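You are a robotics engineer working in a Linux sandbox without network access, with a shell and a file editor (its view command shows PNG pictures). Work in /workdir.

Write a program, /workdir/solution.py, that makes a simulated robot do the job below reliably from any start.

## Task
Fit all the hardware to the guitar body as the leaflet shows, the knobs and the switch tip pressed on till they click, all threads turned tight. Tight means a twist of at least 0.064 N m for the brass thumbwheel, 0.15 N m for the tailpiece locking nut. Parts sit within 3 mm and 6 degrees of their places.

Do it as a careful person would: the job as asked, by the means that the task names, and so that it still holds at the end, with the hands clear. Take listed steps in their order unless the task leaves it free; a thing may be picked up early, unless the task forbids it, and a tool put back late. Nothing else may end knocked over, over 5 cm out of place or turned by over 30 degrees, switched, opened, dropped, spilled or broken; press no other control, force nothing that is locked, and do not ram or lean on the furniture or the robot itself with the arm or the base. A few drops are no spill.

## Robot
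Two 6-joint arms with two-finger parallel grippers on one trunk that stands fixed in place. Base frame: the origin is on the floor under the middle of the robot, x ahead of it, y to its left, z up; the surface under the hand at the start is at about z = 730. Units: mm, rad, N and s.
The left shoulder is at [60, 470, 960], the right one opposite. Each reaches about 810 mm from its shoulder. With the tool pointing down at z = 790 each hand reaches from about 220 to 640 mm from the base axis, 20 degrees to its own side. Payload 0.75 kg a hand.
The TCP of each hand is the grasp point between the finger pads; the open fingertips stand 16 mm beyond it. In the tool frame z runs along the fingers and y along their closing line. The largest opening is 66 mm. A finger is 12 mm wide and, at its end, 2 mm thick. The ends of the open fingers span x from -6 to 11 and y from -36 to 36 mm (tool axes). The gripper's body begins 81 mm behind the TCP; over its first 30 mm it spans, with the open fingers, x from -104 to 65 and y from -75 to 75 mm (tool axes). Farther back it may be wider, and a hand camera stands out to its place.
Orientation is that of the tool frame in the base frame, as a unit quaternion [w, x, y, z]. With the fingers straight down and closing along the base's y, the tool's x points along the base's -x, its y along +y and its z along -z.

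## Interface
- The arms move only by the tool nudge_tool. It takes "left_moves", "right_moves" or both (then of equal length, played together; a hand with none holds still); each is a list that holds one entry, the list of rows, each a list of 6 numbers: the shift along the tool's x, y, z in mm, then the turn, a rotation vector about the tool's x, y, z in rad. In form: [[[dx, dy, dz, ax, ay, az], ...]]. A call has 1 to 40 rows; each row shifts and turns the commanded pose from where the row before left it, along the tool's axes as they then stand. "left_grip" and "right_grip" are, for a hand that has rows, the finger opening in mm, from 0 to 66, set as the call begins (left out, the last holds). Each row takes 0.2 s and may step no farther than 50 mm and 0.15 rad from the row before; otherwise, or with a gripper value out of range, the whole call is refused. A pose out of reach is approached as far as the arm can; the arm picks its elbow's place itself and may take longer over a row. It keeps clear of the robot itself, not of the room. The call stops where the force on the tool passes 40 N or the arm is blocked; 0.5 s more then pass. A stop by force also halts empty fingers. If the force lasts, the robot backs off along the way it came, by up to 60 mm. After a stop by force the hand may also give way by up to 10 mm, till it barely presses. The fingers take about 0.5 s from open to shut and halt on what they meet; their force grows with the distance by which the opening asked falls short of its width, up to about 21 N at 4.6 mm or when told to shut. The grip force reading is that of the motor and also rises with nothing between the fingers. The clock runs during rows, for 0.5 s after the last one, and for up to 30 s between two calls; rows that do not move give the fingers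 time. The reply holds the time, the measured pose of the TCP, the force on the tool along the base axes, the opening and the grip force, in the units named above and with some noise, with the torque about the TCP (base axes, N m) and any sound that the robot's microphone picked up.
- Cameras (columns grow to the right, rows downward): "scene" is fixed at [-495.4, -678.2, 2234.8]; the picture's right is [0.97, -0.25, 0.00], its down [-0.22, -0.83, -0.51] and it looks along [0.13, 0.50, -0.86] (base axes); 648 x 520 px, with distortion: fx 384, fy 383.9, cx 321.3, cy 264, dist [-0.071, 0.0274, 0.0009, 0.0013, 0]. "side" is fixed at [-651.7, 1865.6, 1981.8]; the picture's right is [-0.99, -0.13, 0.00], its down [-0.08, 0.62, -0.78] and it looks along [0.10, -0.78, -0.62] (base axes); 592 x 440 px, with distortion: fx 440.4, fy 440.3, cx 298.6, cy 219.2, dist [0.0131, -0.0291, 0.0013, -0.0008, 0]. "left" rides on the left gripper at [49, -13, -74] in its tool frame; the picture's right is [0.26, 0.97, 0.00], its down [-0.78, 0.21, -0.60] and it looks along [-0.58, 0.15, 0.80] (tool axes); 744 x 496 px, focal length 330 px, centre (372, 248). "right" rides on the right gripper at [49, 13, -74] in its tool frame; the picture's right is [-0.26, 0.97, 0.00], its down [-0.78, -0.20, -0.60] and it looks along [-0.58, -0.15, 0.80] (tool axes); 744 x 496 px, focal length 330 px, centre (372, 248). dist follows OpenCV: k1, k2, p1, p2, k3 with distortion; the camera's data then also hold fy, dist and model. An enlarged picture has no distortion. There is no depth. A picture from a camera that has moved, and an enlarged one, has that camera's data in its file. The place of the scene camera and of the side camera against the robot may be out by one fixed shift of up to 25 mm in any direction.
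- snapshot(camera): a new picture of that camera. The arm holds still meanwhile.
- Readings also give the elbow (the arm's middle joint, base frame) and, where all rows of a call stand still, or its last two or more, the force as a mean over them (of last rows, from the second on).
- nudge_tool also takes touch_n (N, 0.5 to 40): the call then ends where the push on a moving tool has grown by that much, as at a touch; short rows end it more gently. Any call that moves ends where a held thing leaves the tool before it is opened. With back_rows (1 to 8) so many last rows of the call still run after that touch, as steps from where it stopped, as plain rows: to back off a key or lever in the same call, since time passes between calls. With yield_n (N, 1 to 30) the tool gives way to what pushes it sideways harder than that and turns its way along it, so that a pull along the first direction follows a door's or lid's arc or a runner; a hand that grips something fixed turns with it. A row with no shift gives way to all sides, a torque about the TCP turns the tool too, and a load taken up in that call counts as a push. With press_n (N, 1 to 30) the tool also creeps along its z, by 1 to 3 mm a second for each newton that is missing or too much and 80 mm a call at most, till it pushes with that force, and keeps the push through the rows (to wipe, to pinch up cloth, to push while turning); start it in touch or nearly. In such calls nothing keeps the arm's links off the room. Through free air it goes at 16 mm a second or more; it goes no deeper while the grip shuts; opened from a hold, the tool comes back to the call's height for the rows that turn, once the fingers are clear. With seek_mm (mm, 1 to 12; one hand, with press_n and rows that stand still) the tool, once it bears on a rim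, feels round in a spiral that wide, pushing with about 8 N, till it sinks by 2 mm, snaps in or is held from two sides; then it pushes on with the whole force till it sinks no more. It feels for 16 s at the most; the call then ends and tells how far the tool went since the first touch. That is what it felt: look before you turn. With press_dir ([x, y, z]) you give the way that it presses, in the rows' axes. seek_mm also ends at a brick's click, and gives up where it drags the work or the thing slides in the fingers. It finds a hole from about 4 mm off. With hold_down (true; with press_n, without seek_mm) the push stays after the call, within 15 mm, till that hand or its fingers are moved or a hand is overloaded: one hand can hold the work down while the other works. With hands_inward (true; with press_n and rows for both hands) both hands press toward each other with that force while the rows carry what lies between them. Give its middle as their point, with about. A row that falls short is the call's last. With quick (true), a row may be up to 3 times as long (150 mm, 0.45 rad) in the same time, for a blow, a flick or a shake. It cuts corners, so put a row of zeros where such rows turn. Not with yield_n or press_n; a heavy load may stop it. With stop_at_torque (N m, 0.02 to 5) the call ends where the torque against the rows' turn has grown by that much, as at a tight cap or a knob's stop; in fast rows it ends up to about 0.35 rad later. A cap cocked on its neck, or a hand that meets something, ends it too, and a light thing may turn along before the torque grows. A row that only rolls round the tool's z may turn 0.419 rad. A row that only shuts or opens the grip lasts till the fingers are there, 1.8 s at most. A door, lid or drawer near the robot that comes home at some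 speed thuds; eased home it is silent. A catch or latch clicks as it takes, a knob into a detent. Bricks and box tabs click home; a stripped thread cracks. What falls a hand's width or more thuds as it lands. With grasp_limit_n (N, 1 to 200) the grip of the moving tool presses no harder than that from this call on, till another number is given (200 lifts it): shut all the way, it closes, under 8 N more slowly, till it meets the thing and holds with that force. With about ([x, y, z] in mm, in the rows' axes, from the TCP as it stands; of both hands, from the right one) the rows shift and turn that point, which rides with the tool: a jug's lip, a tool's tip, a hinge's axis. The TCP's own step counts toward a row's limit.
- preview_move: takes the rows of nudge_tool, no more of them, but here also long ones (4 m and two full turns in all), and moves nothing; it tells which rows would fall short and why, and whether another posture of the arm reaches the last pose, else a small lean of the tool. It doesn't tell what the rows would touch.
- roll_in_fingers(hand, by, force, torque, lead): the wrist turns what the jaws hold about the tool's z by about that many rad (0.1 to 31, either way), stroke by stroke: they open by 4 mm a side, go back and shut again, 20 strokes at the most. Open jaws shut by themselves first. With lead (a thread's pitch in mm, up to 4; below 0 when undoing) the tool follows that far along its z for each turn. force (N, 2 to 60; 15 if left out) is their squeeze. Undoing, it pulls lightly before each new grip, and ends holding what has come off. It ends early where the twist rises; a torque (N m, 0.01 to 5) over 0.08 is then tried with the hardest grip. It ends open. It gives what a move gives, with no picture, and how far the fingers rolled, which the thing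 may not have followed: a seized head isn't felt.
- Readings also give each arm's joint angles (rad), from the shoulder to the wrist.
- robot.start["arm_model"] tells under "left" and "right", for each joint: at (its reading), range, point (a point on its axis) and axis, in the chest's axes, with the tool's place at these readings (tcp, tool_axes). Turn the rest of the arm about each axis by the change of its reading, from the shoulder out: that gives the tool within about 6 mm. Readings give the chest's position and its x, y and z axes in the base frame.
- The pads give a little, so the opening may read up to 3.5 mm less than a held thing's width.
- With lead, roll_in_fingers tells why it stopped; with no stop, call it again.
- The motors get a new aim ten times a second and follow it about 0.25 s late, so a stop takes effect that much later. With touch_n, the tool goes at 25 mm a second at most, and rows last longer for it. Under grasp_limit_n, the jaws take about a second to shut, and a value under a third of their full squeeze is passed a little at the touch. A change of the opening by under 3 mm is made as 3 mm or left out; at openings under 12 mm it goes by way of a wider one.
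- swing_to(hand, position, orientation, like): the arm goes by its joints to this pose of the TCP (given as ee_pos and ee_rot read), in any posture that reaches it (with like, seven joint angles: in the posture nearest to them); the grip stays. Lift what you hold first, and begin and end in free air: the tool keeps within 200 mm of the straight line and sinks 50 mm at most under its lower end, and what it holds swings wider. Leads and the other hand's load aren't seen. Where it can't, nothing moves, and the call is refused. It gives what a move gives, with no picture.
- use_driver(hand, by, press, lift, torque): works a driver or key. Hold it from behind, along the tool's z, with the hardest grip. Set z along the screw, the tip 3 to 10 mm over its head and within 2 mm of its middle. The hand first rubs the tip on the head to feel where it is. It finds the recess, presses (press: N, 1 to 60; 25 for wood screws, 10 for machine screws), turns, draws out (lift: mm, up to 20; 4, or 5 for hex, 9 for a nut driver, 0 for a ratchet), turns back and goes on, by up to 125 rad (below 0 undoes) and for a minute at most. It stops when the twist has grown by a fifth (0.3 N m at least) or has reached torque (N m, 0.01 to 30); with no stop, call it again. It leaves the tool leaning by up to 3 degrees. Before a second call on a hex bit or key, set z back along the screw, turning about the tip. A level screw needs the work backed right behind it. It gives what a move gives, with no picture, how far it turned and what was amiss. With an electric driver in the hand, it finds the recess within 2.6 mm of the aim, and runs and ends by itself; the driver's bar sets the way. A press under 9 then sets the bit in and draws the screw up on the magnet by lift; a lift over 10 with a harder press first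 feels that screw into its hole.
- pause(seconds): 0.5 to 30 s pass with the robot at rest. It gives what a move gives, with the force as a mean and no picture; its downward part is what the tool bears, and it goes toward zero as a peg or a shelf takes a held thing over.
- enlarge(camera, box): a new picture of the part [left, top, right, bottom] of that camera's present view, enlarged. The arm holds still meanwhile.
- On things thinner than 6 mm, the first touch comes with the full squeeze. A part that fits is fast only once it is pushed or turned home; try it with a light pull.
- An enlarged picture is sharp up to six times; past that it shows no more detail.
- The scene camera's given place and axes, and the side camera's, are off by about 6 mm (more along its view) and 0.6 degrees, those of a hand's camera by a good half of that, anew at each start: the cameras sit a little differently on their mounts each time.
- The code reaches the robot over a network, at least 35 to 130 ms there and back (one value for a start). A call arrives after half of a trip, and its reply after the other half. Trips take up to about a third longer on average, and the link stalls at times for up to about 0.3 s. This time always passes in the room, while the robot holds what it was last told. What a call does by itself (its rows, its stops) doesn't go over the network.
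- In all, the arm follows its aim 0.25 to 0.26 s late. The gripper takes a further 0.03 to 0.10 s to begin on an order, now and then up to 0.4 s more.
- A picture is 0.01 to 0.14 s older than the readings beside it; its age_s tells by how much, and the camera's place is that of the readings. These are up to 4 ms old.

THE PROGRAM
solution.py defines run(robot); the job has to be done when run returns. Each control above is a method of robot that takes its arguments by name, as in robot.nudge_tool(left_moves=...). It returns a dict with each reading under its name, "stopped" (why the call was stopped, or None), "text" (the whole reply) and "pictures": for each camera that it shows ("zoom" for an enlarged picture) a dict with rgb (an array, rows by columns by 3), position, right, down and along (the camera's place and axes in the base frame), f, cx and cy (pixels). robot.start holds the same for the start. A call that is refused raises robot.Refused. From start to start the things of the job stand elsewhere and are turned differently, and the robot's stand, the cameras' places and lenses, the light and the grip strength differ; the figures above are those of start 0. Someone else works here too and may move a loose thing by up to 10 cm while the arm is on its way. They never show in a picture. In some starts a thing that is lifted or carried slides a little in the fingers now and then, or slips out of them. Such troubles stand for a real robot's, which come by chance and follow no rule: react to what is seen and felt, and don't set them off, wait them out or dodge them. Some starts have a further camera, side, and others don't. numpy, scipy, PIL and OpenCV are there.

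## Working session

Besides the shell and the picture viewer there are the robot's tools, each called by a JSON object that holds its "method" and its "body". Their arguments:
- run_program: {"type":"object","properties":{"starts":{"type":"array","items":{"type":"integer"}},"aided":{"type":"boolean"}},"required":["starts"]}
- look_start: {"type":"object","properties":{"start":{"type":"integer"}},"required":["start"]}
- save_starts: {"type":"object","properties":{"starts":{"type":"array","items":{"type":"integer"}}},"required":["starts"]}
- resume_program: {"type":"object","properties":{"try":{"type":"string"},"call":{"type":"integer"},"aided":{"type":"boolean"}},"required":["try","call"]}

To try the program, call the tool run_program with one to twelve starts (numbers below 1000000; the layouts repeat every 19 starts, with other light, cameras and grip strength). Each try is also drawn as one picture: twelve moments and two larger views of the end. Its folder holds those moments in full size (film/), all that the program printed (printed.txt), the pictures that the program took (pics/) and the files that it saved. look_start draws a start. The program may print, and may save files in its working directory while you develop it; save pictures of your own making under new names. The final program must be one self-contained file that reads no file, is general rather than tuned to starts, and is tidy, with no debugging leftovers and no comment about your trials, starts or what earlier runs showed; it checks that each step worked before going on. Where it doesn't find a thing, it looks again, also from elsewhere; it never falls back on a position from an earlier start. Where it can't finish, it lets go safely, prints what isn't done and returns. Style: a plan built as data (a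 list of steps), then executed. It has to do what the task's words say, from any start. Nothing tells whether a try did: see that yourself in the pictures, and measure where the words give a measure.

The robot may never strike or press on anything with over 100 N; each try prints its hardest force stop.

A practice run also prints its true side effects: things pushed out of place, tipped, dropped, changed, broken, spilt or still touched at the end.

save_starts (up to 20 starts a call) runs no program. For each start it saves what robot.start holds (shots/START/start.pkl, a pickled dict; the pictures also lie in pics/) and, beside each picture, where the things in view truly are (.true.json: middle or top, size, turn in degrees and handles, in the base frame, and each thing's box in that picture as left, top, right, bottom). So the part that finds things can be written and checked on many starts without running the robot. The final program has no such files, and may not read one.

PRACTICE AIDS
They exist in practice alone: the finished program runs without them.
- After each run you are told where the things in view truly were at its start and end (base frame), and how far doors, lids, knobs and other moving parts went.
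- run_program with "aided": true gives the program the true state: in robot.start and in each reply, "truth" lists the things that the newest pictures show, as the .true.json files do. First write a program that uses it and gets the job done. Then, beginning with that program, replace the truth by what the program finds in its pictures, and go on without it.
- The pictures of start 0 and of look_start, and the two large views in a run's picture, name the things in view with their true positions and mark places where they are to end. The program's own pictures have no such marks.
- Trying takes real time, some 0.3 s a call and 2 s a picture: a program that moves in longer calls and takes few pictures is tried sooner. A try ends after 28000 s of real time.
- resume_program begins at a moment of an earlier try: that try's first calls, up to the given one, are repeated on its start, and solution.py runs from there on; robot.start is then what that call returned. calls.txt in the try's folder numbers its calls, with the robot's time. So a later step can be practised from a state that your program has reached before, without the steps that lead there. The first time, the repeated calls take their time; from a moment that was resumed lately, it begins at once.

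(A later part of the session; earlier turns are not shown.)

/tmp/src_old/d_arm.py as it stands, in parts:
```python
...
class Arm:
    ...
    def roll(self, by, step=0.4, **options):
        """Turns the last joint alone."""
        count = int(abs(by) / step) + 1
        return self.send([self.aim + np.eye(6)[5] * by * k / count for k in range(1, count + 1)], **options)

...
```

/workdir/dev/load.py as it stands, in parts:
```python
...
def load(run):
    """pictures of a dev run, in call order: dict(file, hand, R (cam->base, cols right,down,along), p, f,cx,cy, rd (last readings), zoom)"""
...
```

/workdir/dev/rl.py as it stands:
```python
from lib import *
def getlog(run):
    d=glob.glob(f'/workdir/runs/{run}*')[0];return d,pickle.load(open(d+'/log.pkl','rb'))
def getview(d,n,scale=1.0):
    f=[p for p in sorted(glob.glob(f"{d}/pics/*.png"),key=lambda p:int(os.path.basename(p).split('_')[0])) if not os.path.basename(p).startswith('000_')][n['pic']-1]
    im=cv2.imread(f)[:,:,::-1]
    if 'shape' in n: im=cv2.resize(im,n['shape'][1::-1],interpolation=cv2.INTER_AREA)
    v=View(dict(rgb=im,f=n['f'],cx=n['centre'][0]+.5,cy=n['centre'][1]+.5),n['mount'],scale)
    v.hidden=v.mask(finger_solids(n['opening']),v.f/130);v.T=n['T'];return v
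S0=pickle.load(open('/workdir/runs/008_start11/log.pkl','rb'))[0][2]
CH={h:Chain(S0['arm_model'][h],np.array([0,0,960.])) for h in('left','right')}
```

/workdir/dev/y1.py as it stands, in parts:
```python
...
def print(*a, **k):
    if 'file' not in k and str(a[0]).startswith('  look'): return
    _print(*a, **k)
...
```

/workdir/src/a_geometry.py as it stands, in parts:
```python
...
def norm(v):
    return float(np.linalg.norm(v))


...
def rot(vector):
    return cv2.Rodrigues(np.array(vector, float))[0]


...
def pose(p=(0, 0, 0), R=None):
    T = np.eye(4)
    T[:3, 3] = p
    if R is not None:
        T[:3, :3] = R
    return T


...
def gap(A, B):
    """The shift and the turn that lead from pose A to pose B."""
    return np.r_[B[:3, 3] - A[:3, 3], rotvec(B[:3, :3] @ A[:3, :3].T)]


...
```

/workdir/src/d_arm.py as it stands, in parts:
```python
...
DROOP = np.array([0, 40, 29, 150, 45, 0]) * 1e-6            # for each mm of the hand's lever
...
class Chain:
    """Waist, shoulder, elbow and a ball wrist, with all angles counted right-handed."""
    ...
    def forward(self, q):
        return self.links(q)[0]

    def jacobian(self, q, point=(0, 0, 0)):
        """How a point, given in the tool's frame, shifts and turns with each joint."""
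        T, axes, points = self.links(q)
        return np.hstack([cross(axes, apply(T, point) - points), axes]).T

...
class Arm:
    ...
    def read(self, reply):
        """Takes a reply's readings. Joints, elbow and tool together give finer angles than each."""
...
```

```bash
cd /workdir/dev; export PYTHONPATH=$PYTHONPATH:.; cat > fl.py <<'EOF'
from rl import *
import sys
d,L=getlog(sys.argv[1]); a,b=int(sys.argv[2]),int(sys.argv[3]); st=int(sys.argv[4]) if len(sys.argv)>4 else 1
calls={e[1]:e for e in L if e[0]=='call'}
k=0
for e in L:
    if e[0]=='follow' and a<=e[1]['call']<=b:
        n=e[1]; k+=1
        if k%st: continue
        r=calls[n['call']][4]
        f=lambda v:' '.join('%4.0f'%x for x in v*1000)
        print(n['call'],'rows',len(n['path']),'miss',f(n['q']-n['path'][-1]),'| aim-q',f(n['aim']-n['q']),'| sl',f(n['sag'][0][1:3]),f(n['sag'][1][1:3]),f(n['sag'][:,4]),'z %.1f'%-n['miss'][2],'F',np.round(r[n['side']+'_contact_force']).astype(int))
EOF
python3 fl.py 030_start138 178 283 2
```

```text
180 rows 2 miss    3    4  -12   -1    5    2 | aim-q  -10  -15    9   -4  -11   -9 | sl   -5    5   -2    7   -7   -7 z 0.9 F [ 2 -1  2]
182 rows 1 miss   -0   -2   -3   -1    2   -0 | aim-q   -2  -24   10   -1  -10   -1 | sl   -5    5   -3    7   -7   -7 z 1.9 F [ 6 -7  0]
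188 rows 46 miss    2   -4   -9    2   10    1 | aim-q   -9  -37   16   -3  -19   -9 | sl   -5    5   -3    7   -7   -7 z 5.0 F [ 14 -14  -3]
190 rows 2 miss    0   -2    8    1   -3    4 | aim-q   -2  -10   -1   -6   -5    0 | sl   -5    5   -3    7   -7   -7 z -1.2 F [-2  1  1]
192 rows 2 miss   -0   -0  -11    2   10   -1 | aim-q   -2  -27   16   -7  -18   -0 | sl   -5    7   -2    5   -6   -7 z 3.4 F [ 5 -4 -1]
195 rows 2 miss    2   11  -40   -1   27    1 | aim-q   -4  -52   30   -1  -33   -2 | sl   -5    7   -2    7   -7   -7 z 5.6 F [ 0 -1 -4]
197 rows 2 miss    3   -4   -7    1    8   -1 | aim-q  -11   -7   13   -2  -16   -7 | sl   -6    7   -2    7   -7   -7 z 4.5 F [ 3 -1  2]
200 rows 3 miss    0    2   -9   -2   11    2 | aim-q   -3  -13   16   -3  -19  -10 | sl   -6    7   -2    7   -7   -7 z 1.4 F [ 1 -1  2]
203 rows 2 miss    1    8  -16   -1   20   -4 | aim-q  -11  -19    6   -5  -25    7 | sl   -6    7   -2    6   -7   -7 z -0.1 F [-5  6  0]
205 rows 2 miss    2    2   -3    0    6   -3 | aim-q  -11  -13   -7   -6  -11    7 | sl   -6    7   -2    6   -7   -7 z -0.1 F [-2  2  1]
207 rows 2 miss    2    6  -11    0    8   -1 | aim-q  -11  -17    1   -2  -14    4 | sl   -6    7   -2    6   -7   -7 z -0.2 F [-10  11   0]
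210 rows 17 miss    3    6  -28    1   19    1 | aim-q  -12  -48   34   -3  -27   -9 | sl   -6    7   -2    6   -7   -7 z 4.9 F [ 12 -11  -2]
212 rows 4 miss    1    5   -9   -3   16    5 | aim-q   -3  -16   16   -3  -25  -13 | sl   -6    7   -2    7   -7   -7 z -0.4 F [-8  8  1]
214 rows 2 miss    4   -4   -3   -4    9    1 | aim-q  -13   -8   10    3  -17  -10 | sl   -5    7   -2    7   -7   -7 z 3.0 F [-2  3  2]
217 rows 2 miss    1    5  -11   -5    7    1 | aim-q  -11  -47    1   -1  -13    1 | sl   -5    7   -3    7   -7   -7 z 0.5 F [  4  -4 -10]
219 rows 2 miss   -1   12  -25   -2   21   -6 | aim-q   -4  -24   15   -4  -26    8 | sl   -5    7   -3    7   -7   -7 z 0.5 F [-14  15  -2]
221 rows 2 miss   -1   18  -37   -2   32   -3 | aim-q   -3  -30   27    1  -38    4 | sl   -5    7   -3    7   -7   -7 z 0.4 F [-16  15  -1]
224 rows 17 miss    2    4  -24    1   25    1 | aim-q  -12  -45   31   -2  -34  -10 | sl   -5    7   -3    7   -7   -7 z 5.2 F [ 2  0 -4]
226 rows 3 miss    0   -2    0   -2    9   -2 | aim-q   -3  -10    7   -4  -17    4 | sl   -5    7   -3    7   -7   -7 z 0.8 F [-10   9   2]
228 rows 1 miss    0   -1   -8   -1   12   -2 | aim-q   -3  -26   15   -5  -20    4 | sl   -5    7   -2    7   -7   -7 z 3.0 F [ 7 -8  0]
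230 rows 1 miss   -0   -1   -5    1    7    3 | aim-q   -3  -26   12   -7  -15   -1 | sl   -5    7   -2    7   -7   -7 z 2.3 F [ 7 -7 -1]
233 rows 2 miss    1   -1   -6   -3    9    1 | aim-q   -5  -10   -4   -3  -14    0 | sl   -5    7   -2    7   -7   -7 z 2.5 F [ 4 -5  4]
235 rows 2 miss    1    3  -14   -2   13    5 | aim-q   -4  -15    4   -4  -19   -3 | sl   -5    7   -2    7   -7   -7 z 2.2 F [-14  14   0]
237 rows 2 miss    1    4  -15   -2   15   -2 | aim-q   -3  -15    5    1  -21    4 | sl   -5    7   -2    7   -7   -7 z 2.3 F [-15  13   0]
240 rows 2 miss   -1    1  -19    2   17   -1 | aim-q   -3  -43   26   -8  -26   -4 | sl   -5    7   -2    7   -7   -7 z 4.9 F [ 14 -15  -2]
242 rows 2 miss   -0   -5  -11   -0   16   -1 | aim-q   -3   -6    2   -6  -24   -4 | sl   -5    7   -1    6   -7   -7 z 6.2 F [-12  13   0]
244 rows 1 miss    0    0  -11   -2   20   -1 | aim-q   -4  -26   17   -4  -29   -4 | sl   -5    7   -0    7   -7   -7 z 2.9 F [ 3 -3 -1]
247 rows 2 miss    1   -0   -9   -3   14   -6 | aim-q   -4  -27   -1   -2  -20    8 | sl   -5    7   -0    7   -7   -7 z 2.7 F [-7  7 -4]
249 rows 2 miss    1    5  -19   -1   21    1 | aim-q   -5  -14    9   -4  -26    1 | sl   -5    7   -0    7   -7   -7 z 2.8 F [-14  13   1]
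251 rows 2 miss    1    1  -13   -0   14   -3 | aim-q   -3  -11    3   -1  -20    5 | sl   -5    7   -0    7   -7   -7 z 2.9 F [-12  10   0]
254 rows 17 miss    4   -6   -7    2   18   -1 | aim-q  -14  -36   14   -3  -26   -9 | sl   -5    7   -0    7   -7   -7 z 5.5 F [ 1  1 -4]
256 rows 3 miss    4    7  -23    3   21   -1 | aim-q  -14  -17   30   -4  -29   -9 | sl   -5    7   -1    7   -7   -7 z 2.8 F [0 1 4]
258 rows 2 miss    4   -1  -15   -6   23    6 | aim-q  -15  -42   21    4  -31  -15 | sl   -5    7   -2    7   -7   -7 z 4.7 F [ 1 -1 -3]
260 rows 2 miss   -0   -1  -10    4   15   -3 | aim-q   -4  -26   17   -9  -23    4 | sl   -5    7   -2    7   -7   -7 z 3.8 F [  9 -10   0]
263 rows 1 miss    3   -2  -24   -1   26    1 | aim-q  -15  -40   30    1  -34  -12 | sl   -6    7   -2    7   -7   -7 z 8.2 F [ 16 -15  -2]
266 rows 2 miss   -0    5   -6   -2   17    3 | aim-q   -4  -14   13   -4  -26   -1 | sl   -5    7    0    7   -7   -7 z -0.8 F [-10  10   1]
268 rows 3 miss    0    2   -8   -1   17   -3 | aim-q   -4  -12   15   -5  -25   -3 | sl   -5    7   -1    7   -7   -7 z 1.1 F [-9  8  1]
270 rows 2 miss   -0    2  -25    0   26   -5 | aim-q   -4  -44   31   -6  -35   -6 | sl   -5    7   -1    7   -7   -7 z 6.0 F [ 5 -6 -2]
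272 rows 2 miss   -0   -1  -13   -0   14    2 | aim-q   -4  -26   20   -6  -22   -5 | sl   -6    7   -1    7   -7   -7 z 4.3 F [  9 -10  -1]
275 rows 1 miss    3   -3  -14    1   14    3 | aim-q  -16  -40   21   -2  -22  -13 | sl   -6    7   -1    7   -7   -7 z 6.1 F [ 14 -15  -2]
278 rows 3 miss    2    2  -30    1   26   -1 | aim-q   -6  -28   37   -2  -35   -5 | sl   -6    7   -3    7   -7   -7 z 7.9 F [ 1 -1  0]
281 rows 2 miss    1   -2  -28    2   21   -2 | aim-q   -5  -41   34   -7  -29    3 | sl   -7    7   -3    7   -7   -7 z 9.4 F [ 11 -13  -1]
```

```bash
cd /workdir/dev; export PYTHONPATH=$PYTHONPATH:.; cat > dr.py <<'EOF'
from rl import *
import sys,pickle
d,L=getlog(sys.argv[1]); W=int(sys.argv[2]); side=sys.argv[3] if len(sys.argv)>3 else 'left'
st=pickle.load(open('/workdir/shots/0/start.pkl','rb'))
ch=Chain(st['arm_model'][side],np.array([0,0,960.]))
calls={e[1]:e for e in L if e[0]=='call'}
R=[]
for e in L:
    if e[0]=='follow' and e[1]['side']==side:
        n=e[1]; q=n['q']; droop=DROOP*ch.jacobian(q,(0,0,-130))[2]
        g=gap(ch.forward(n['aim']-droop),ch.forward(q))
        R.append(np.r_[n['call'],g[:3],g[3:]*1000,(q+droop-n['aim'])*1000])
R=np.array(R)
sw=[k for k,c in calls.items() if c[2]=='swing_to']
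print('swings',sw)
for a in range(0,int(R[-1,0]),W):
    m=(R[:,0]>=a)&(R[:,0]<a+W)
    if m.sum(): print(a,m.sum(),np.round(R[m,1:4].mean(0),1),np.round(R[m,4:7].mean(0)).astype(int),np.round(R[m,7:].mean(0)).astype(int))
EOF
ls /workdir/shots | head -3; python3 dr.py 030_start138 15; python3 dr.py 030_start117 40
```

```text
0
1
10
swings [1, 2, 3, 40]
0 5 [0.6 0.6 0.8] [-1 -1 -1] [ 0 -3  4  1 -2  0]
15 6 [ 0.8 -0.1 -2.4] [4 2 2] [ 0  8 -4  2  2 -2]
30 4 [ 1.1 -0.1  0. ] [ 0 -1  3] [ 0  2 -2  1 -2 -3]
60 9 [0.6 1.  1.7] [ 0 -2  2] [ 2 -7  9 -1 -3  1]
75 9 [ 1.3 -0.5  2.8] [-2 -4 -2] [ 1 -2 -4  1  2  3]
90 8 [ 1.9 -0.5  3.5] [-2 -7  0] [ 1 -6 -2  2  2  0]
105 8 [ 2.  -0.   4.6] [-1 -4  1] [ 2 -3 -9  3  8 -1]
120 10 [ 2.1 -0.   2. ] [ 2 -2  2] [  2   6 -18   3  12   0]
135 10 [ 1.1  0.6 -1.4] [8 2 4] [  1  11 -17   4  13  -4]
150 8 [3.  1.  2.9] [ 1 -4  3] [  4   2 -13   4   9   0]
165 9 [2.9 0.8 3. ] [ 4 -1 -1] [  3   7 -23   4  19   4]
180 10 [3.3 0.3 4.6] [ 0 -5  0] [  3   2 -20   4  14   2]
195 12 [4.1 2.6 6.1] [ 2 -2  6] [  7  -1 -18   3  20   1]
210 13 [3.5 1.9 3.8] [4 1 2] [  6   6 -24   3  22   3]
225 13 [3.5 1.8 7.1] [ 1 -3  5] [  5  -3 -18   3  20   0]
240 13 [2.8 1.7 7.7] [ 3 -2  4] [  5  -4 -18   3  23   0]
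255 13 [4.8 2.2 7.6] [ 2 -1  1] [  8   2 -30   3  29   5]
270 10 [4.5 1.9 3.2] [6 2 1] [  7  14 -37   3  30   4]
swings [1, 2, 3, 32]
0 13 [ 0.2 -0.8 -1. ] [ 1  3 -1] [-1  3 -3  1  2 -1]
40 18 [ 0.9 -0.7  4.2] [-4 -3  1] [ 1 -5 -4 -2  5  0]
80 28 [0.2 0.3 1. ] [3 2 1] [ 0  1 -6  0  7  2]
120 28 [ 0.3 -0.1  3.9] [1 0 1] [ 0 -4 -5 -1  8  3]
160 26 [0.9 1.  6.7] [-1 -5  3] [  1 -16  10   3   1  -2]
200 31 [-0.9 -0.3  0.1] [4 0 0] [-2 -1  1  4  2 -3]
240 26 [1.  0.2 5.4] [ 1 -5  2] [ 0 -7 -3  4  7 -2]
280 25 [0.7 0.8 5.6] [ 3 -3 -1] [  1 -11   3   2   5   4]
320 28 [1.1 0.8 1.5] [ 8  1 -2] [  1   4 -15  -1  13  11]
360 30 [1.2 0.3 6.7] [ 2 -2 -1] [ 1 -7 -8 -1 11  9]
400 27 [1.9 0.8 9. ] [ 1 -4 -2] [  3 -12  -5  -1  11  10]
440 28 [1.1 0.1 9.7] [ 1 -6 -5] [  1 -18   6   2   4   8]
480 33 [-0.4 -0.8  5. ] [ 3  0 -4] [-2 -7 -2  0  9  6]
520 32 [ 0.7 -0.4  7.6] [ 0 -4 -4] [  0 -13   2   0   6   7]
560 33 [ 0.3 -0.   6.6] [ 3 -1 -5] [  0 -12   1  -1   9  10]
600 26 [1.9 2.8 2.1] [6 6 1] [  4  14 -38   5  30  -9]
640 15 [3.3 2.8 6.8] [ 1 -1  2] [  5   6 -36   4  28 -10]
```

```bash
cd /workdir/dev; export PYTHONPATH=$PYTHONPATH:.; python3 dr.py 030_start93 80 right; python3 dr.py 030_start140 40;  python3 dr.py 028_start117 50; python3 dr.py 030_start79 70 right
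```

```text
swings [1, 2, 3, 48]
0 15 [-0.5 -0.4 -1.5] [-2  3  1] [ 0  1  4 -1  0 -1]
80 15 [-0.1 -1.4  2.9] [ 2 -1  0] [ -2 -10  10   2  -1  -3]
160 14 [-1.8 -0.8  0.2] [1 3 2] [ 0 -8 15  3 -5 -3]
240 56 [-1.2 -1.2  3.3] [ 3 -3  0] [  0 -19  30  -2 -13   3]
320 27 [-1.5 -2.  -1.4] [0 1 2] [ -2  -7  20  -1 -10  -2]
400 50 [-0.6 -1.6 -0.7] [ 2 -1  1] [ -2 -11  27  -3 -17   4]
480 26 [-1.  -1.6 -0.1] [ 6 -4 -3] [ -1 -13  28  -9 -16  12]
swings [1, 2, 3, 33, 497]
0 13 [ 0.5 -0.3  0.6] [ 0  1 -2] [-1  0 -2  1  2  1]
40 18 [ 1.4 -0.5  3.4] [-2 -5 -5] [ 0 -5 -4  0  4  4]
80 25 [ 0.9 -0.4  1.2] [-1  0 -3] [ 0  0 -5  1  5  2]
120 20 [0.7 0.1 1.3] [ 1  0 -2] [ 1 -1 -4  1  6  3]
160 29 [0.8 0.7 4.9] [-5 -5 -2] [  3 -12   2  -1   4   6]
200 30 [0.7 1.5 5.3] [-4 -3 -2] [  5 -14   3  -2   7   8]
240 13 [1.9 2.9 3.1] [ 2  1 -3] [  5  -1 -12   1  10   6]
280 18 [1.1 2.7 5.9] [-1 -2 -4] [  5 -11  -1   3   6   3]
320 24 [-0.3  2.2  4.6] [-4 -2 -4] [  5 -14   9  -3   2  10]
360 23 [-1.   1.9  4.2] [-2 -2 -3] [  3 -14  11  -2   1   7]
400 32 [-1.   0.9  7.4] [-2 -6 -3] [  0 -20  10   1   4   2]
440 32 [-0.7  0.5  7.8] [-2 -5 -4] [  0 -19   6   2   7   2]
480 22 [0.6 0.4 3.7] [-2 -2 -2] [ 2 -7 -1 -1  6  4]
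520 27 [-0.7 -2.5  1.9] [-4 -3  0] [-4 -5  2 -3 -2 -3]
swings [1, 2, 3, 32, 208, 222, 232, 499, 523, 551, 572, 591, 606, 620, 628]
0 13 [-0.3 -1.3 -0.3] [-2 -1 -3] [-2 -2  4  0 -3  0]
50 34 [ 0.2 -0.7  2.8] [-4 -2 -1] [ 0 -6  3 -2 -1  2]
100 33 [-0.6 -0.6 -0.6] [ 0  2 -2] [-1 -1  3 -2 -3  3]
150 32 [-0.9 -0.5  2.4] [-7 -1 -2] [  0 -15  22  -5 -13   1]
200 31 [-1.   0.2 -2.2] [1 3 0] [-1  0  6  0 -4 -2]
250 32 [ 0.5 -0.1  4.9] [-3 -4  1] [  0 -10   5   0   0   0]
300 33 [-0.7  0.5  4.3] [ 1  0 -2] [  0 -16  18  -1  -4   3]
350 35 [-0.7  0.3  5.4] [-1 -1 -5] [  0 -19  21  -2  -5   5]
400 36 [-0.6  0.4  4.7] [-2 -2 -5] [  0 -19  23  -1  -9   4]
450 34 [-0.4  0.5  4.7] [ 1 -1 -4] [  1 -15  15  -2  -3   6]
500 31 [0.8 0.4 1.5] [ 1 -2  0] [ 1 -3  1  2  0  1]
550 29 [0.9 0.9 1.2] [ 2 -2 -1] [ 2 -3  4  2 -2  1]
600 30 [ 0.3  0.2 -1.3] [3 0 1] [ 0  4 -4  2  2 -1]
650 17 [-0.8  0.5 -1.5] [ 0  6 -1] [ 1  3  0 -1  3  3]
swings [1, 2, 3, 34]
0 19 [ 0.8 -0.4  0.8] [ 1  0 -1] [-1 -1 -1  0  1 -1]
70 46 [ 0.6 -1.2  1.5] [ 0 -2 -1] [-2 -6  7 -2 -3  0]
140 45 [ 0.6 -1.   0.9] [-1 -1  1] [-2 -5  6 -1 -2 -2]
210 37 [ 0.8 -0.3  2.3] [ 3 -1  1] [-2 -6  5  3 -2 -5]
```

```bash
cd /workdir/dev; export PYTHONPATH=$PYTHONPATH:.; cat > dr2.py <<'EOF'
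from rl import *
import sys,pickle
st=pickle.load(open('/workdir/shots/0/start.pkl','rb'))
def test(run,side):
    d,L=getlog(run); ch=Chain(st['arm_model'][side],np.array([0,0,960.]))
    F={e[1]['call']:e[1] for e in L if e[0]=='follow' and e[1]['side']==side}
    H={'exact':lambda r:r,'r1':lambda r:np.r_[r[:3].round(1),r[3:]],'r1,3':lambda r:np.r_[r[:3].round(1),r[3:].round(3)],'r2,3':lambda r:np.r_[r[:3].round(2),r[3:].round(3)],
       'r2,4':lambda r:np.r_[r[:3].round(2),r[3:].round(4)],'drop.05':lambda r:np.r_[r[:3]*(abs(r[:3])>.05),r[3:]],'dropn':lambda r:np.r_[r[:3]*(norm(r[:3])>.05),r[3:]],'droprot':lambda r:np.r_[r[:3],r[3:]*(norm(r[3:])>1e-3)]}
    out={}
    for name,h in H.items():
        T=None;res=[]
        for e in L:
            if e[0]!='call':continue
            k=e[3]
            if e[2]=='swing_to' and k['hand']==side: T=pose(k['position'],Rotation.from_quat(np.roll(k['orientation'],-1)).as_matrix())
            if e[2]=='nudge_tool' and side+'_moves' in k:
                for r in k[side+'_moves'][0]: r=h(np.array(r)); T=T@pose(r[:3],rot(r[3:]))
                if e[1] in F:
                    q=F[e[1]]['q']; droop=DROOP*ch.jacobian(q,(0,0,-130))[2]
                    res.append(gap(T,ch.forward(q+droop))*[1,1,1,1e3,1e3,1e3])
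        res=np.array(res); n=len(res)//8*8; m=res[:n].reshape(8,-1,6).mean(1)
        print(run,name,np.sqrt((m**2).mean(0)).round(1))
test('030_start138','left');test('030_start117','left');test('030_start93','right')
EOF
python3 dr2.py; grep -c . /workdir/runs/030_start138/calls.txt; sed -n 200,201p /workdir/runs/030_start138/calls.txt | cut -c1-400
```

```text
030_start138 exact [3.  1.4 4.4 2.7 2.2 2.3]
030_start138 r1 [0.6 0.3 1.2 2.7 2.2 2.3]
030_start138 r1,3 [ 1.2  0.4  1.8 10.3  2.1 15.2]
030_start138 r2,3 [ 4.4  0.9  3.5 10.3  2.1 15.2]
030_start138 r2,4 [3.2 1.3 4.4 2.2 1.8 3.4]
030_start138 drop.05 [2.3 0.9 1.3 2.7 2.2 2.3]
030_start138 dropn [3.  1.4 4.4 2.7 2.2 2.3]
030_start138 droprot [2.9 1.5 4.8 1.5 2.5 1.4]
030_start117 exact [0.9 0.8 5.5 2.9 2.5 2.4]
030_start117 r1 [1.5 1.7 2.6 2.9 2.5 2.4]
030_start117 r1,3 [ 3.   1.5  6.3 86.3 43.9 31.8]
030_start117 r2,3 [ 2.   3.4  8.7 86.3 43.9 31.8]
030_start117 r2,4 [0.9 0.9 5.3 2.6 1.9 2.8]
030_start117 drop.05 [0.9 1.7 5.4 2.9 2.5 2.4]
030_start117 dropn [0.9 0.8 5.5 2.9 2.5 2.4]
030_start117 droprot [1.7 0.8 5.2 8.8 3.5 2.7]
030_start93 exact [1.1 1.4 2.  3.  2.3 1.6]
030_start93 r1 [0.3 0.5 2.1 3.  2.3 1.6]
030_start93 r1,3 [ 1.   3.8  3.7 22.4 12.4 17.2]
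030_start93 r2,3 [ 1.8  1.9  3.9 22.4 12.4 17.2]
030_start93 r2,4 [1.4 1.6 2.  3.4 2.4 1.8]
030_start93 drop.05 [1.5 1.  2.1 3.  2.3 1.6]
030_start93 dropn [1.2 1.4 2.1 3.  2.3 1.6]
030_start93 droprot [1.2 1.4 2.6 7.8 4.4 6. ]
283
200 440.1 s nudge_tool
201 441.4 s nudge_tool
```

```bash
cd /workdir/dev; export PYTHONPATH=$PYTHONPATH:.; python3 - <<'EOF'
import re
s=open('dr2.py').read()
i=s.index("    H={"); j=s.index("    out={}")
s=s[:i]+"    H={'r1':lambda r:np.r_[r[:3].round(1),r[3:]],'r1,4':lambda r:np.r_[r[:3].round(1),r[3:].round(4)],'r1,5':lambda r:np.r_[r[:3].round(1),r[3:].round(5)]}\n"+s[j:]
s+="\ntest('030_start140','left');test('030_start79','right');test('030_start159','left')\n"
exec(s)
EOF
```

```text
030_start138 r1 [0.6 0.3 1.2 2.7 2.2 2.3]
030_start138 r1,4 [0.6 0.2 1.2 2.2 1.8 3.4]
030_start138 r1,5 [0.6 0.3 1.2 2.7 2.3 2.4]
030_start117 r1 [1.5 1.7 2.6 2.9 2.5 2.4]
030_start117 r1,4 [1.5 1.7 2.6 2.6 1.9 2.8]
030_start117 r1,5 [1.5 1.7 2.6 3.  2.6 2.5]
030_start93 r1 [0.3 0.5 2.1 3.  2.3 1.6]
030_start93 r1,4 [0.5 0.5 2.  3.4 2.4 1.8]
030_start93 r1,5 [0.3 0.5 2.1 2.9 2.3 1.7]
030_start140 r1 [0.3 0.6 2.2 2.6 3.3 3. ]
030_start140 r1,4 [0.4 0.6 2.1 3.9 4.6 3.8]
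030_start140 r1,5 [0.3 0.6 2.2 2.6 3.2 2.9]
030_start79 r1 [0.4 0.5 2.  1.8 1.4 1.4]
030_start79 r1,4 [0.4 0.4 2.  1.8 0.8 1.3]
030_start79 r1,5 [0.4 0.5 2.  1.7 1.4 1.3]
030_start159 r1 [1.  0.4 2.4 3.1 4.3 4. ]
030_start159 r1,4 [0.9 0.4 2.4 3.2 4.  4. ]
030_start159 r1,5 [0.9 0.4 2.4 3.1 4.3 4. ]
```

```bash
cd /workdir; awk '/STROKE/{printf "\n%s: ",$0} / stroke /{for(i=1;i<=NF;i++) if($i=="tw") printf "%s ",$(i+1)}' runs/030_start117/detail.txt runs/030_start140/detail.txt; echo; grep -n "wring\|STROKE\|screwed\|RECOVER\|STEP\|gauge" runs/030_start140/detail.txt | cut -c1-130
```

```text
[80 189s]  STROKE left tilt 20 deg 120.0: 0.01 0.07 -0.02 0.03 -0.02 -0.00 -0.04 0.02 -0.03 0.01 -0.03 0.00 -0.04 0.04 -0.02 -0.02 -0.05 
[281 556s]  STROKE left tilt 35 deg 75.0: -0.07 -0.08 0.03 -0.08 -0.12 -0.07 -0.04 -0.05 -0.07 -0.04 -0.03 -0.07 -0.05 -0.04 -0.14 0.01 -0.03 -0.04 -0.10 -0.07 -0.11 -0.02 -0.07 -0.03 -0.08 -0.05 -0.08 
[111 219s]  STROKE left tilt -5 deg 337.5: -0.06 -0.06 -0.00 -0.06 -0.04 -0.02 -0.03 0.11 
[321 641s]  STROKE left tilt -5 deg 337.5: -0.02 -0.01 0.00 -0.04 -0.03 -0.02 -0.03 -0.05 
[484 942s]  STROKE left tilt -5 deg 337.5: 
[499 967s]  STROKE left tilt -5 deg 337.5: 0.10 0.14 
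1:[2 4s] STEP tailpiece at (0, 102)
48:[83 183s] STEP locking nut at (-41, 102)
64:[111 219s]  STROKE left tilt -5 deg 337.5
66:[114 226s]    gauge 62.6 -> 61.9 [-0.1, 0.2, 61.9] sup 0.68 p 39 T[-41.0, 102.0, 63.0] t0
74:[137 286s]    gauge 60.1 -> 60.8 [-0.1, 0.1, 60.8] sup 0.78 p 40 T[-41.0, 102.0, 61.0] t0
82:[160 346s]    gauge 59.0 -> 58.7 [-0.1, 0.1, 58.7] sup 0.79 p 41 T[-41.0, 102.0, 59.0] t0
88:[176 386s]    gauge 57.5 -> 57.4 [-0.1, 0.1, 57.4] sup 0.80 p 42 T[-41.0, 102.0, 58.0] t0
90:[186 398s]    wring [0, 2, 5, 6, 9, 6] pad [-0.4, -0.3, 0.1] yaw 165
92:[199 416s]    wring [-3, 0, 0, 8, 7, 8] pad [1.6, 1.2, 0.2] yaw 83
94:[212 435s]    wring [0, -3, 0, -2, 12, 19] pad [0.3, 0.4, 0.2] yaw -6
96:[220 447s]    wring [12, -1] pad [-0.3, 2.4, -0.5] yaw -14
98:[228 458s]    wring [23, 3] pad [-0.5, 1.9, -0.1] yaw -16
100:[236 468s]    wring [17, 6] pad [-0.3, 1.8, -0.7] yaw -16
101:[238 472s]    screwed True yaw -16
104:[241 473s] STEP locking nut at (41, 102)
111:[252 491s] RECOVER the locking nut isn't at [ -9. 386.   1.]
112:[254 495s] STEP locking nut at (41, 102)
122:[274 545s] RECOVER no part is to be seen at [ 72. 442.   1.]
123:[275 547s] STEP locking nut at (41, 102)
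148:[321 641s]  STROKE left tilt -5 deg 337.5
150:[325 649s]    gauge 62.6 -> 63.6 [-0.0, -0.0, 63.6] sup 0.82 p 77 T[41.0, 102.0, 63.0] t0
158:[351 713s]    gauge 61.8 -> 61.3 [-0.1, -0.0, 61.3] sup 0.79 p 78 T[41.0, 103.0, 61.0] t0
166:[378 778s]    gauge 59.5 -> 59.2 [-0.2, -0.0, 59.2] sup 0.78 p 79 T[40.0, 103.0, 59.0] t0
172:[398 832s]    gauge 57.5 -> 57.4 [-0.2, -0.0, 57.4] sup 0.81 p 80 T[40.0, 103.0, 57.0] t0
174:[406 841s]    wring [7, 0, 5, 4, 4, 20] pad [1.1, 0.3, 0.7] yaw 2
176:[417 857s]    wring [14, 4] pad [0.0, 0.7, 1.0] yaw -7
178:[428 871s]    wring [19, 2] pad [-0.2, 1.1, 1.6] yaw -8
180:[438 883s]    wring [17, -4] pad [-0.1, 0.7, 0.3] yaw -8
182:[449 898s]    wring [24, 4] pad [0.1, 0.4, 1.1] yaw -9
184:[458 910s]    wring [15, 13] pad [-0.1, 0.8, 1.0] yaw -9
186:[469 924s]    wring [20, 6] pad [-0.0, 0.4, 2.0] yaw -9
188:[478 937s]    wring [20, 4] pad [-0.4, 0.8, 0.9] yaw -9
189:[480 940s]    screwed True yaw -9
192:[483 941s] RECOVER the locking nut at (41, 102) doesn't screw down
193:[484 942s] STEP locking nut at (41, 102)
194:[484 942s]  STROKE left tilt -5 deg 337.5
196:[487 946s]    gauge 62.6 -> 59.8 [0.1, -0.1, 59.8] sup 0.71 p 83 T[40.0, 103.0, 57.0] t0
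198:[497 965s] RECOVER the left arm was stopped: stopped in row 6 (left hand): the held thing left the tool; the commanded pose is
199:[499 967s] STEP locking nut at (41, 102)
200:[499 967s]  STROKE left tilt -5 deg 337.5
202:[503 983s]    gauge 62.6 -> 59.0 [0.4, -0.2, 59.0] sup 0.75 p 84 T[41.0, 102.0, 57.0] t0
208:[521 1033s]    gauge 57.5 -> 57.0 [0.0, -0.0, 57.0] sup 0.86 p 85 T[41.0, 102.0, 57.0] t0
210:[529 1042s]    wring [5, 18, 6] pad [0.4, -2.3, 0.2] yaw -25
212:[537 1053s]    wring [4, 15, 3] pad [0.2, -7.1, 0.2] yaw -26
214:[545 1064s]    wring [7, 11, 5] pad [0.1, -7.0, -0.0] yaw -26
216:[553 1075s]    wring [6, 15, 3] pad [0.3, -2.3, 0.6] yaw -27
217:[555 1079s]    screwed True yaw -27
```

```bash
cd /workdir; sed -n 189,192p runs/030_start140/detail.txt; sed -n 104,147p runs/030_start140/detail.txt | cut -c1-170; ls runs/030_start140/*.jpg | tail -12; cat dev/m.py
```

```text
[480 940s]    screwed True yaw -9
[482 941s]   look l p 81 sup 0.98 n 337 [0.0, 0.3, 0.1] sd [0.15, 0.1, 0.08] 
[483 941s]   measure [1.3, -1.3, 2.2] [-3.5, -4.7, 0.1] sup 0.84 False p 82 T[40.0, 103.0, 57.0] t0
[483 941s] RECOVER the locking nut at (41, 102) doesn't screw down
[241 473s] STEP locking nut at (41, 102)
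[243 476s]   look l p 45 sup 1.00 n 87 [-0.0, 0.3, -0.0] sd [0.64, 0.44, 0.21] 
[247 486s]   look l p 47 sup 0.75 n 141 [-0.3, -0.4, 1.0] sd [1.24, 0.43, 0.54] 
[248 486s]   identify [-9.0, 386.3, -0.5] ->  locking nut [-8.8, 385.7, 0.6] [-0.03, 1.0, -0.0] 0.70 [0.48, -0.0]
[248 486s]  PICK locking nut [-8.8, 385.7, 0.6] left tilt 40 cost 3.6
[251 491s]   look l p 49 sup 0.93 n 75 [-0.1, -1.7, -0.9] sd [0.92, 0.37, 0.24] 
[252 491s]   seen locking nut [-10.9, 389.6, 0.6] [0.03, 1.0, -0.0] merit 0.05 p 50
[252 491s] RECOVER the locking nut isn't at [ -9. 386.   1.]
[254 495s] STEP locking nut at (41, 102)
[256 498s]   look l p 51 sup 0.98 n 75 [0.3, 1.0, 0.2] sd [0.75, 0.36, 0.34] 
[258 500s]   look l p 52 sup 0.97 n 206 [0.0, 0.2, -0.2] sd [0.24, 0.4, 0.12] 
[258 500s]  SEARCH [('g nut', [72.0, 441.0, 0.0], 0.77)] missing []
[261 514s]   look l p 53 sup 1.00 n 62 [-0.1, 0.3, -0.1] sd [0.91, 0.48, 0.65] 
[265 525s]   look l p 55 sup 0.81 n 126 [0.6, -0.6, 0.4] sd [0.69, 0.7, 0.54] 
[266 525s]   identify [71.6, 441.4, 0.1] ->  locking nut [71.9, 441.5, 1.1] [-0.37, 0.93, -0.01] 0.50 [0.0, 0.36]
[269 535s]   look l p 57 sup 1.00 n 61 [-0.4, 0.2, -0.4] sd [0.9, 0.48, 0.65] 
[273 545s]   look l p 59 sup 0.82 n 127 [0.8, -0.3, 0.5] sd [0.68, 0.7, 0.54] 
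[274 545s]   identify [71.9, 441.5, 1.1] ->  locking nut [72.0, 441.5, 1.2] [-0.37, 0.93, -0.01] 0.51 [0.0, 0.37]
[274 545s] RECOVER no part is to be seen at [ 72. 442.   1.]
[275 547s] STEP locking nut at (41, 102)
[277 551s]   look l p 61 sup 0.98 n 58 [-0.5, 0.4, -0.4] sd [0.59, 0.55, 0.7] 
[279 552s]   look l p 62 sup 1.00 n 101 [-0.1, 0.4, 0.3] sd [0.51, 0.41, 0.46] 
[279 552s]  SEARCH [('g nut', [76.0, 443.0, -0.0], 0.62)] missing []
[282 566s]   look l p 63 sup 1.00 n 64 [-0.1, -0.3, -0.2] sd [0.9, 0.48, 0.64] 
[286 576s]   look l p 65 sup 0.79 n 123 [0.3, -0.9, 0.3] sd [1.38, 1.4, 1.3] 
[287 576s]   identify [76.0, 442.9, -0.1] ->  locking nut [72.2, 441.3, 1.5] [-0.37, 0.93, -0.01] 0.53 [-0.0, 0.36]
[290 587s]   look l p 67 sup 1.00 n 64 [-0.3, 0.4, -0.3] sd [0.93, 0.46, 0.64] 
[294 597s]   look l p 69 sup 0.83 n 128 [0.7, -0.2, 0.4] sd [0.7, 0.7, 0.56] 
[295 597s]   identify [72.2, 441.3, 1.5] ->  locking nut [72.2, 441.3, 1.5] [-0.37, 0.93, -0.01] 0.48 [-0.0, 0.38]
[295 597s]  PICK locking nut [72.2, 441.3, 1.5] left tilt 35 cost 3.9
[299 610s]   look l p 71 sup 1.00 n 13 [-0.5, 0.3, -0.4] sd [1.02, 0.23, 0.74] NOT LOCATED
[300 610s]   seen locking nut [72.4, 441.3, 1.0] [0.38, -0.92, 0.01] merit 0.74 p 72
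[301 612s]   reach [-0.9, 2.2, 0.1] n 1
[304 616s]   reach [1.2, -0.1, -0.0] n 1
[307 620s]   hold [0.2, 0.1, -0.1] [-0.2, 0.5, -0.3] sup 0.66 w 16.8 p 73 [68.4, 447.3, 20.3] T[70.0, 442.0, 14.0] t90
[307 620s]  INSERT tilt -55
[311 629s]   look l p 74 sup 0.96 n 363 [-0.1, 0.7, -0.1] sd [0.14, 0.15, 0.08] 
[312 629s]   hold [-0.6, 0.1, 0.8] [-0.2, -0.3, -0.2] sup 0.87 w 16.8 p 75 [37.9, 102.9, 73.5] T[38.0, 103.0, 74.0] t1
[313 630s]    bring [41.0, 102.0, 67.0] miss [-1.2, -0.5, 0.9] z 67.9 Fz 2  T[40.0, 102.0, 68.0] t0
[314 632s]    bring [41.0, 102.0, 60.8] miss [-0.6, 0.2, 2.2] z 63.0 Fz 5  T[41.0, 102.0, 63.0] t0
[315 634s]    bring [41.0, 102.0, 60.0] miss [-0.7, 0.3, 3.0] z 63.0 Fz 3  T[41.0, 102.0, 63.0] t0
[316 634s]   hold [0.0, 0.0, 0.2] [-0.2, 0.1, -0.3] sup 0.89 w 16.8 p 76 [40.2, 102.2, 62.9] T[41.0, 102.0, 63.0] t0
[317 636s]    bring [41.0, 102.0, 60.1] miss [-0.6, -0.1, 2.6] z 62.7 Fz 5  T[41.0, 102.0, 63.0] t0
[318 637s]    press 3.0 [40.1, 102.1, 62.9] F [12.0, -6.0, 5.0]  T[41.0, 102.0, 63.0] t0
runs/030_start140/066id.jpg
runs/030_start140/068id.jpg
runs/030_start140/070id.jpg
runs/030_start140/072seen.jpg
runs/030_start140/073hold.jpg
runs/030_start140/075hold.jpg
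runs/030_start140/076hold.jpg
runs/030_start140/082meas.jpg
runs/030_start140/087meas.jpg
runs/030_start140/look047.jpg
runs/030_start140/look065.jpg
runs/030_start140/look071.jpg
import sys,cv2,numpy as np
# m.py out cols width files...
out,cols,w=sys.argv[1],int(sys.argv[2]),int(sys.argv[3]);ims=[]
for f in sys.argv[4:]:
    crop=None
    if ':' in f: f,c=f.split(':');crop=list(map(int,c.split(',')))
    im=cv2.imread(f)
    if im is None: continue
    if crop: im=im[crop[1]:crop[3],crop[0]:crop[2]]
    im=cv2.resize(im,(w,int(w*2/3)),interpolation=cv2.INTER_AREA if im.shape[1]>w else cv2.INTER_CUBIC)
    cv2.putText(im,f.split('/')[-1][:14],(4,14),0,.5,(0,255,255),1);ims.append(im)
while len(ims)%cols: ims.append(ims[0]*0)
cv2.imwrite(out,np.vstack([np.hstack(ims[i:i+cols]) for i in range(0,len(ims),cols)]))
```

```bash
cd /workdir/runs/030_start140; python3 ../../dev/m.py /tmp/m.png 3 400 082meas.jpg 087meas.jpg 054id.jpg 056id.jpg 058id.jpg 064id.jpg
```

```text
(no output)
```

View /tmp/m.png

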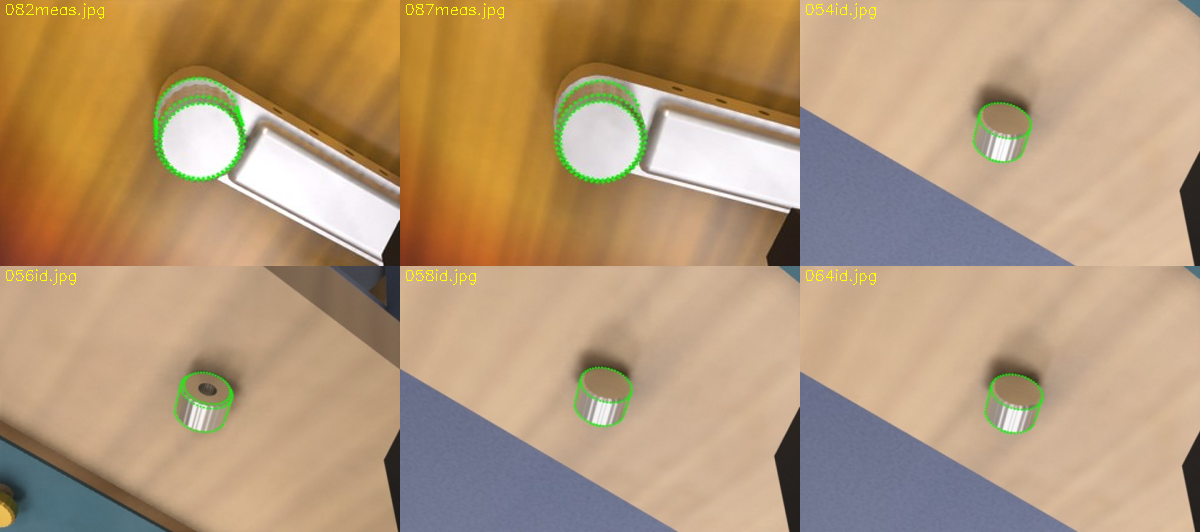

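```bash
cd /workdir; awk '/INSERT/{f=1} f' runs/030_start159/detail.txt | grep -v "look\|reach" | head -50 | cut -c1-140; echo; awk '/INSERT/{f=1} f' runs/030_start155/detail.txt | grep -v "look\|reach" | head -16 | cut -c1-140
```

```text
[64 173s]  INSERT tilt 56
[69 182s]   hold [-0.2, -0.1, 0.4] [0.0, -1.0, -0.0] sup 0.77 w 9.7 p 30 [88.1, -134.7, 68.1] T-
[70 184s]    bring [88.0, -134.0, 62.0] miss [-0.4, 0.1, -0.6] z 61.4 Fz 3  T-
[71 186s]    bring [88.0, -134.0, 55.8] miss [0.4, -0.8, 2.9] z 58.7 Fz 6  T-
[72 187s]    press 6.3 [87.8, -133.7, 63.9] F [8.0, -9.0, 7.0]  T-
[73 188s]    press 9.0 [87.6, -133.0, 62.7] F [2.0, -2.0, 13.0]  T-
[74 190s]    bring [88.0, -134.0, 52.0] miss [-0.0, 0.6, 2.7] z 54.7 Fz 7  T-
[75 190s]   hold [-2.6, 0.4, 3.3] [0.0, -9.6, -0.0] sup 0.90 w 9.7 p 31 [89.4, -137.3, 55.0] T-
[76 192s]    bring [88.0, -134.0, 51.0] miss [1.2, -3.1, 4.0] z 55.0 Fz 3  T-
[77 193s]    press 6.0 [88.2, -135.6, 65.9] F [10.0, -11.0, 6.0]  T-
[78 195s]    press 8.5 [87.9, -135.0, 65.3] F [4.0, -7.0, 10.0]  T-
[79 196s]    press 10.0 [87.6, -134.4, 65.3] F [12.0, -13.0, 10.0]  T-
[80 198s]    press 11.0 [87.4, -134.5, 64.9] F [3.0, -5.0, 12.0]  T-
[81 199s]    press 12.0 [86.9, -134.0, 64.7] F [-1.0, -3.0, 14.0]  T-
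[82 200s]    press 13.0 [86.7, -133.9, 64.4] F [2.0, -5.0, 14.0]  T-
[95 226s]    press 6.6 [88.6, -136.2, 68.6] F [2.0, 2.0, 8.0]  T-
[96 227s]    press 9.4 [88.4, -136.5, 68.5] F [-1.0, 0.0, 10.0]  T-
[97 229s]    press 11.0 [88.3, -136.3, 68.5] F [2.0, 2.0, 13.0]  T-
[98 230s]    press 12.1 [88.4, -136.3, 68.3] F [1.0, 2.0, 13.0]  T-
[99 232s]    press 13.2 [88.2, -136.4, 68.3] F [1.0, 1.0, 14.0]  T-
[100 233s]    press 14.3 [88.0, -136.4, 68.3] F [10.0, 9.0, 16.0]  T-
[102 236s]   tamp [88.0, -134.0, 67.5] -> 68.3
[110 246s]    press 8.4 [88.2, -134.7, 68.0] F [4.0, 4.0, 10.0]  T-
[111 247s]    press 11.9 [87.4, -134.9, 68.0] F [-4.0, -2.0, 13.0]  T-
[112 249s]    press 14.0 [87.2, -135.2, 67.9] F [-1.0, -0.0, 16.0]  T-
[113 250s]    press 15.4 [86.9, -135.4, 67.7] F [4.0, 5.0, 17.0]  T-
[114 252s]    press 16.8 [86.8, -135.5, 67.6] F [-4.0, -2.0, 19.0]  T-
[115 253s]    press 18.2 [87.0, -135.5, 67.5] F [8.0, 8.0, 20.0]  T-
[117 256s]   tamp [88.0, -134.0, 67.5] -> 67.5
[124 265s]    press 11.4 [88.4, -135.4, 68.0] F [3.0, 3.0, 14.0]  T-
[125 267s]    press 16.2 [87.6, -135.5, 67.7] F [8.0, 6.0, 19.0]  T-
[126 268s]    press 19.0 [87.4, -135.5, 67.7] F [6.0, 7.0, 20.0]  T-
[127 270s]    press 20.9 [87.1, -135.6, 67.9] F [-5.0, -3.0, 21.0]  T-
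[128 271s]    press 22.8 [86.8, -136.2, 67.6] F [1.0, 2.0, 24.0]  T-
[129 272s]    press 24.7 [86.4, -136.5, 67.1] F [-1.0, 0.0, 25.0]  T-
[131 276s]   tamp [88.0, -134.0, 67.5] -> 67.1
[134 277s]   measure [-0.2, -0.1, 3.4] [-0.1, 0.0, -0.0] sup 0.69 True p 36 T-
[134 277s] RECOVER the switch tip at (88, -134) doesn't click home
[135 278s] STEP switch tip at (88, -134)
[142 287s]    press 6.6 [88.2, -133.8, 68.1] F [6.0, 6.0, 8.0]  T-
[143 288s]    press 9.4 [87.4, -134.5, 67.9] F [-5.0, -3.0, 11.0]  T-
[144 290s]    press 11.0 [87.3, -134.6, 67.6] F [-1.0, -2.0, 12.0]  T-
[145 291s]    press 12.1 [87.1, -134.8, 67.9] F [-4.0, -2.0, 14.0]  T-
[146 293s]    press 13.2 [87.1, -134.7, 67.5] F [-4.0, -3.0, 15.0]  T-
[147 294s]    press 14.3 [87.1, -134.8, 67.4] F [7.0, 6.0, 17.0]  T-
[149 297s]   tamp [88.0, -134.0, 67.5] -> 67.4
[157 307s]    press 8.4 [88.1, -134.0, 67.7] F [10.0, 9.0, 11.0]  T-
[158 309s]    press 11.9 [87.6, -134.6, 67.7] F [-4.0, -2.0, 14.0]  T-
[159 310s]    press 14.0 [87.2, -135.0, 67.5] F [-5.0, -2.0, 15.0]  T-
[160 312s]    press 15.4 [87.1, -135.2, 67.4] F [-2.0, -1.0, 16.0]  T-

[99 225s]  INSERT tilt -45
[105 238s]   hold [0.1, 0.1, -0.0] [-0.2, 0.2, -0.2] sup 0.82 w 9.7 p 42 [88.2, -134.5, 66.4] T[88.0, -134.0, 66.5] t1
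[106 240s]    bring [88.0, -134.0, 62.0] miss [-0.3, 0.5, -1.9] z 60.1 Fz 3  T[88.0, -134.0, 59.5] t1
[107 241s]    bring [88.0, -134.0, 55.8] miss [0.4, 0.5, 3.0] z 58.8 Fz 6  T[88.0, -133.0, 58.5] t1
[108 243s]    press 6.3 [87.8, -133.8, 64.6] F [-0.0, 2.0, 9.0]  T[88.0, -134.0, 56.5] t2
[109 244s]    press 9.0 [87.2, -134.7, 61.9] F [8.0, 5.0, 10.0]  T[87.0, -134.0, 54.5] t5
[110 245s]    bring [88.0, -134.0, 52.0] miss [-0.5, -0.4, 2.0] z 54.0 Fz 4  T[88.0, -134.0, 54.5] t5
[111 245s]   hold [0.8, -0.0, 0.6] [-0.1, 4.8, -0.1] sup 0.78 w 9.7 p 43 [88.0, -133.5, 54.2] T[88.0, -134.0, 54.5] t5
[112 247s]    bring [88.0, -134.0, 50.2] miss [0.2, 0.1, 3.6] z 53.8 Fz 6  T[88.0, -134.0, 54.5] t0
[113 249s]    press 6.0 [88.0, -134.2, 64.6] F [6.0, 3.0, 9.0]  T[88.0, -134.0, 53.5] t1
[114 250s]    press 8.5 [87.4, -134.2, 64.1] F [10.0, 6.0, 11.0]  T[88.0, -134.0, 52.5] t3
[115 252s]    press 10.0 [87.1, -134.2, 62.5] F [5.0, 3.0, 11.0]  T[88.0, -134.0, 51.5] t5
[116 253s]    press 11.0 [87.1, -134.6, 62.3] F [5.0, 4.0, 14.0]  T[88.0, -134.0, 51.5] t6
[117 254s]    press 12.0 [87.1, -134.6, 61.7] F [14.0, 7.0, 14.0]  T[87.0, -134.0, 50.5] t7
[118 256s]    press 13.0 [87.0, -134.9, 61.5] F [8.0, 5.0, 14.0]  T[87.0, -134.0, 50.5] t7
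[130 284s]    press 6.6 [86.8, -134.7, 66.4] F [-5.0, -4.0, 9.0]  T[88.0, -134.0, 50.5] t6
```

```bash
cd /workdir; awk '/INSERT/{f=1} f' runs/030_start155/detail.txt | grep -v "look\|reach" | sed -n 17,26p | cut -c1-140; cd runs/030_start159; python3 ../../dev/m.py /tmp/m.png 3 400 030hold.jpg 031hold.jpg 036meas.jpg 04*meas.jpg 05*meas.jpg
```

```text
[131 286s]    press 9.4 [86.7, -134.7, 66.2] F [1.0, 0.0, 12.0]  T[87.0, -134.0, 50.5] t6
[132 287s]    HEARD : snap
[132 287s]    press 11.0 [85.8, -135.3, 64.0] F [9.0, 4.0, 13.0] CLICK T[87.0, -134.0, 48.5] t14
[134 290s]   tamp [88.0, -134.0, 67.5] -> 64.0
[137 292s]   measure [-0.1, 0.1, 0.1] [0.9, -1.5, -0.0] sup 0.95 True p 46 T[88.0, -134.0, 48.5] t2
[137 292s] STEP white knob at (-92, 32)
[139 302s]  PICK knob [-179.3, 192.7, 3.6] left tilt 6 cost 2.3
[143 307s]   seen knob [-179.0, 192.6, 2.9] [-0.46, -0.0, 0.89] merit 0.74 p 48
[150 316s]   hold [-0.7, 0.1, 0.7] [0.1, -1.0, 0.0] sup 0.80 w 22.7 p 49 [-176.7, 194.0, 16.0] T[-181.0, 194.0, 16.0] t28
[150 316s]  INSERT tilt -21
```

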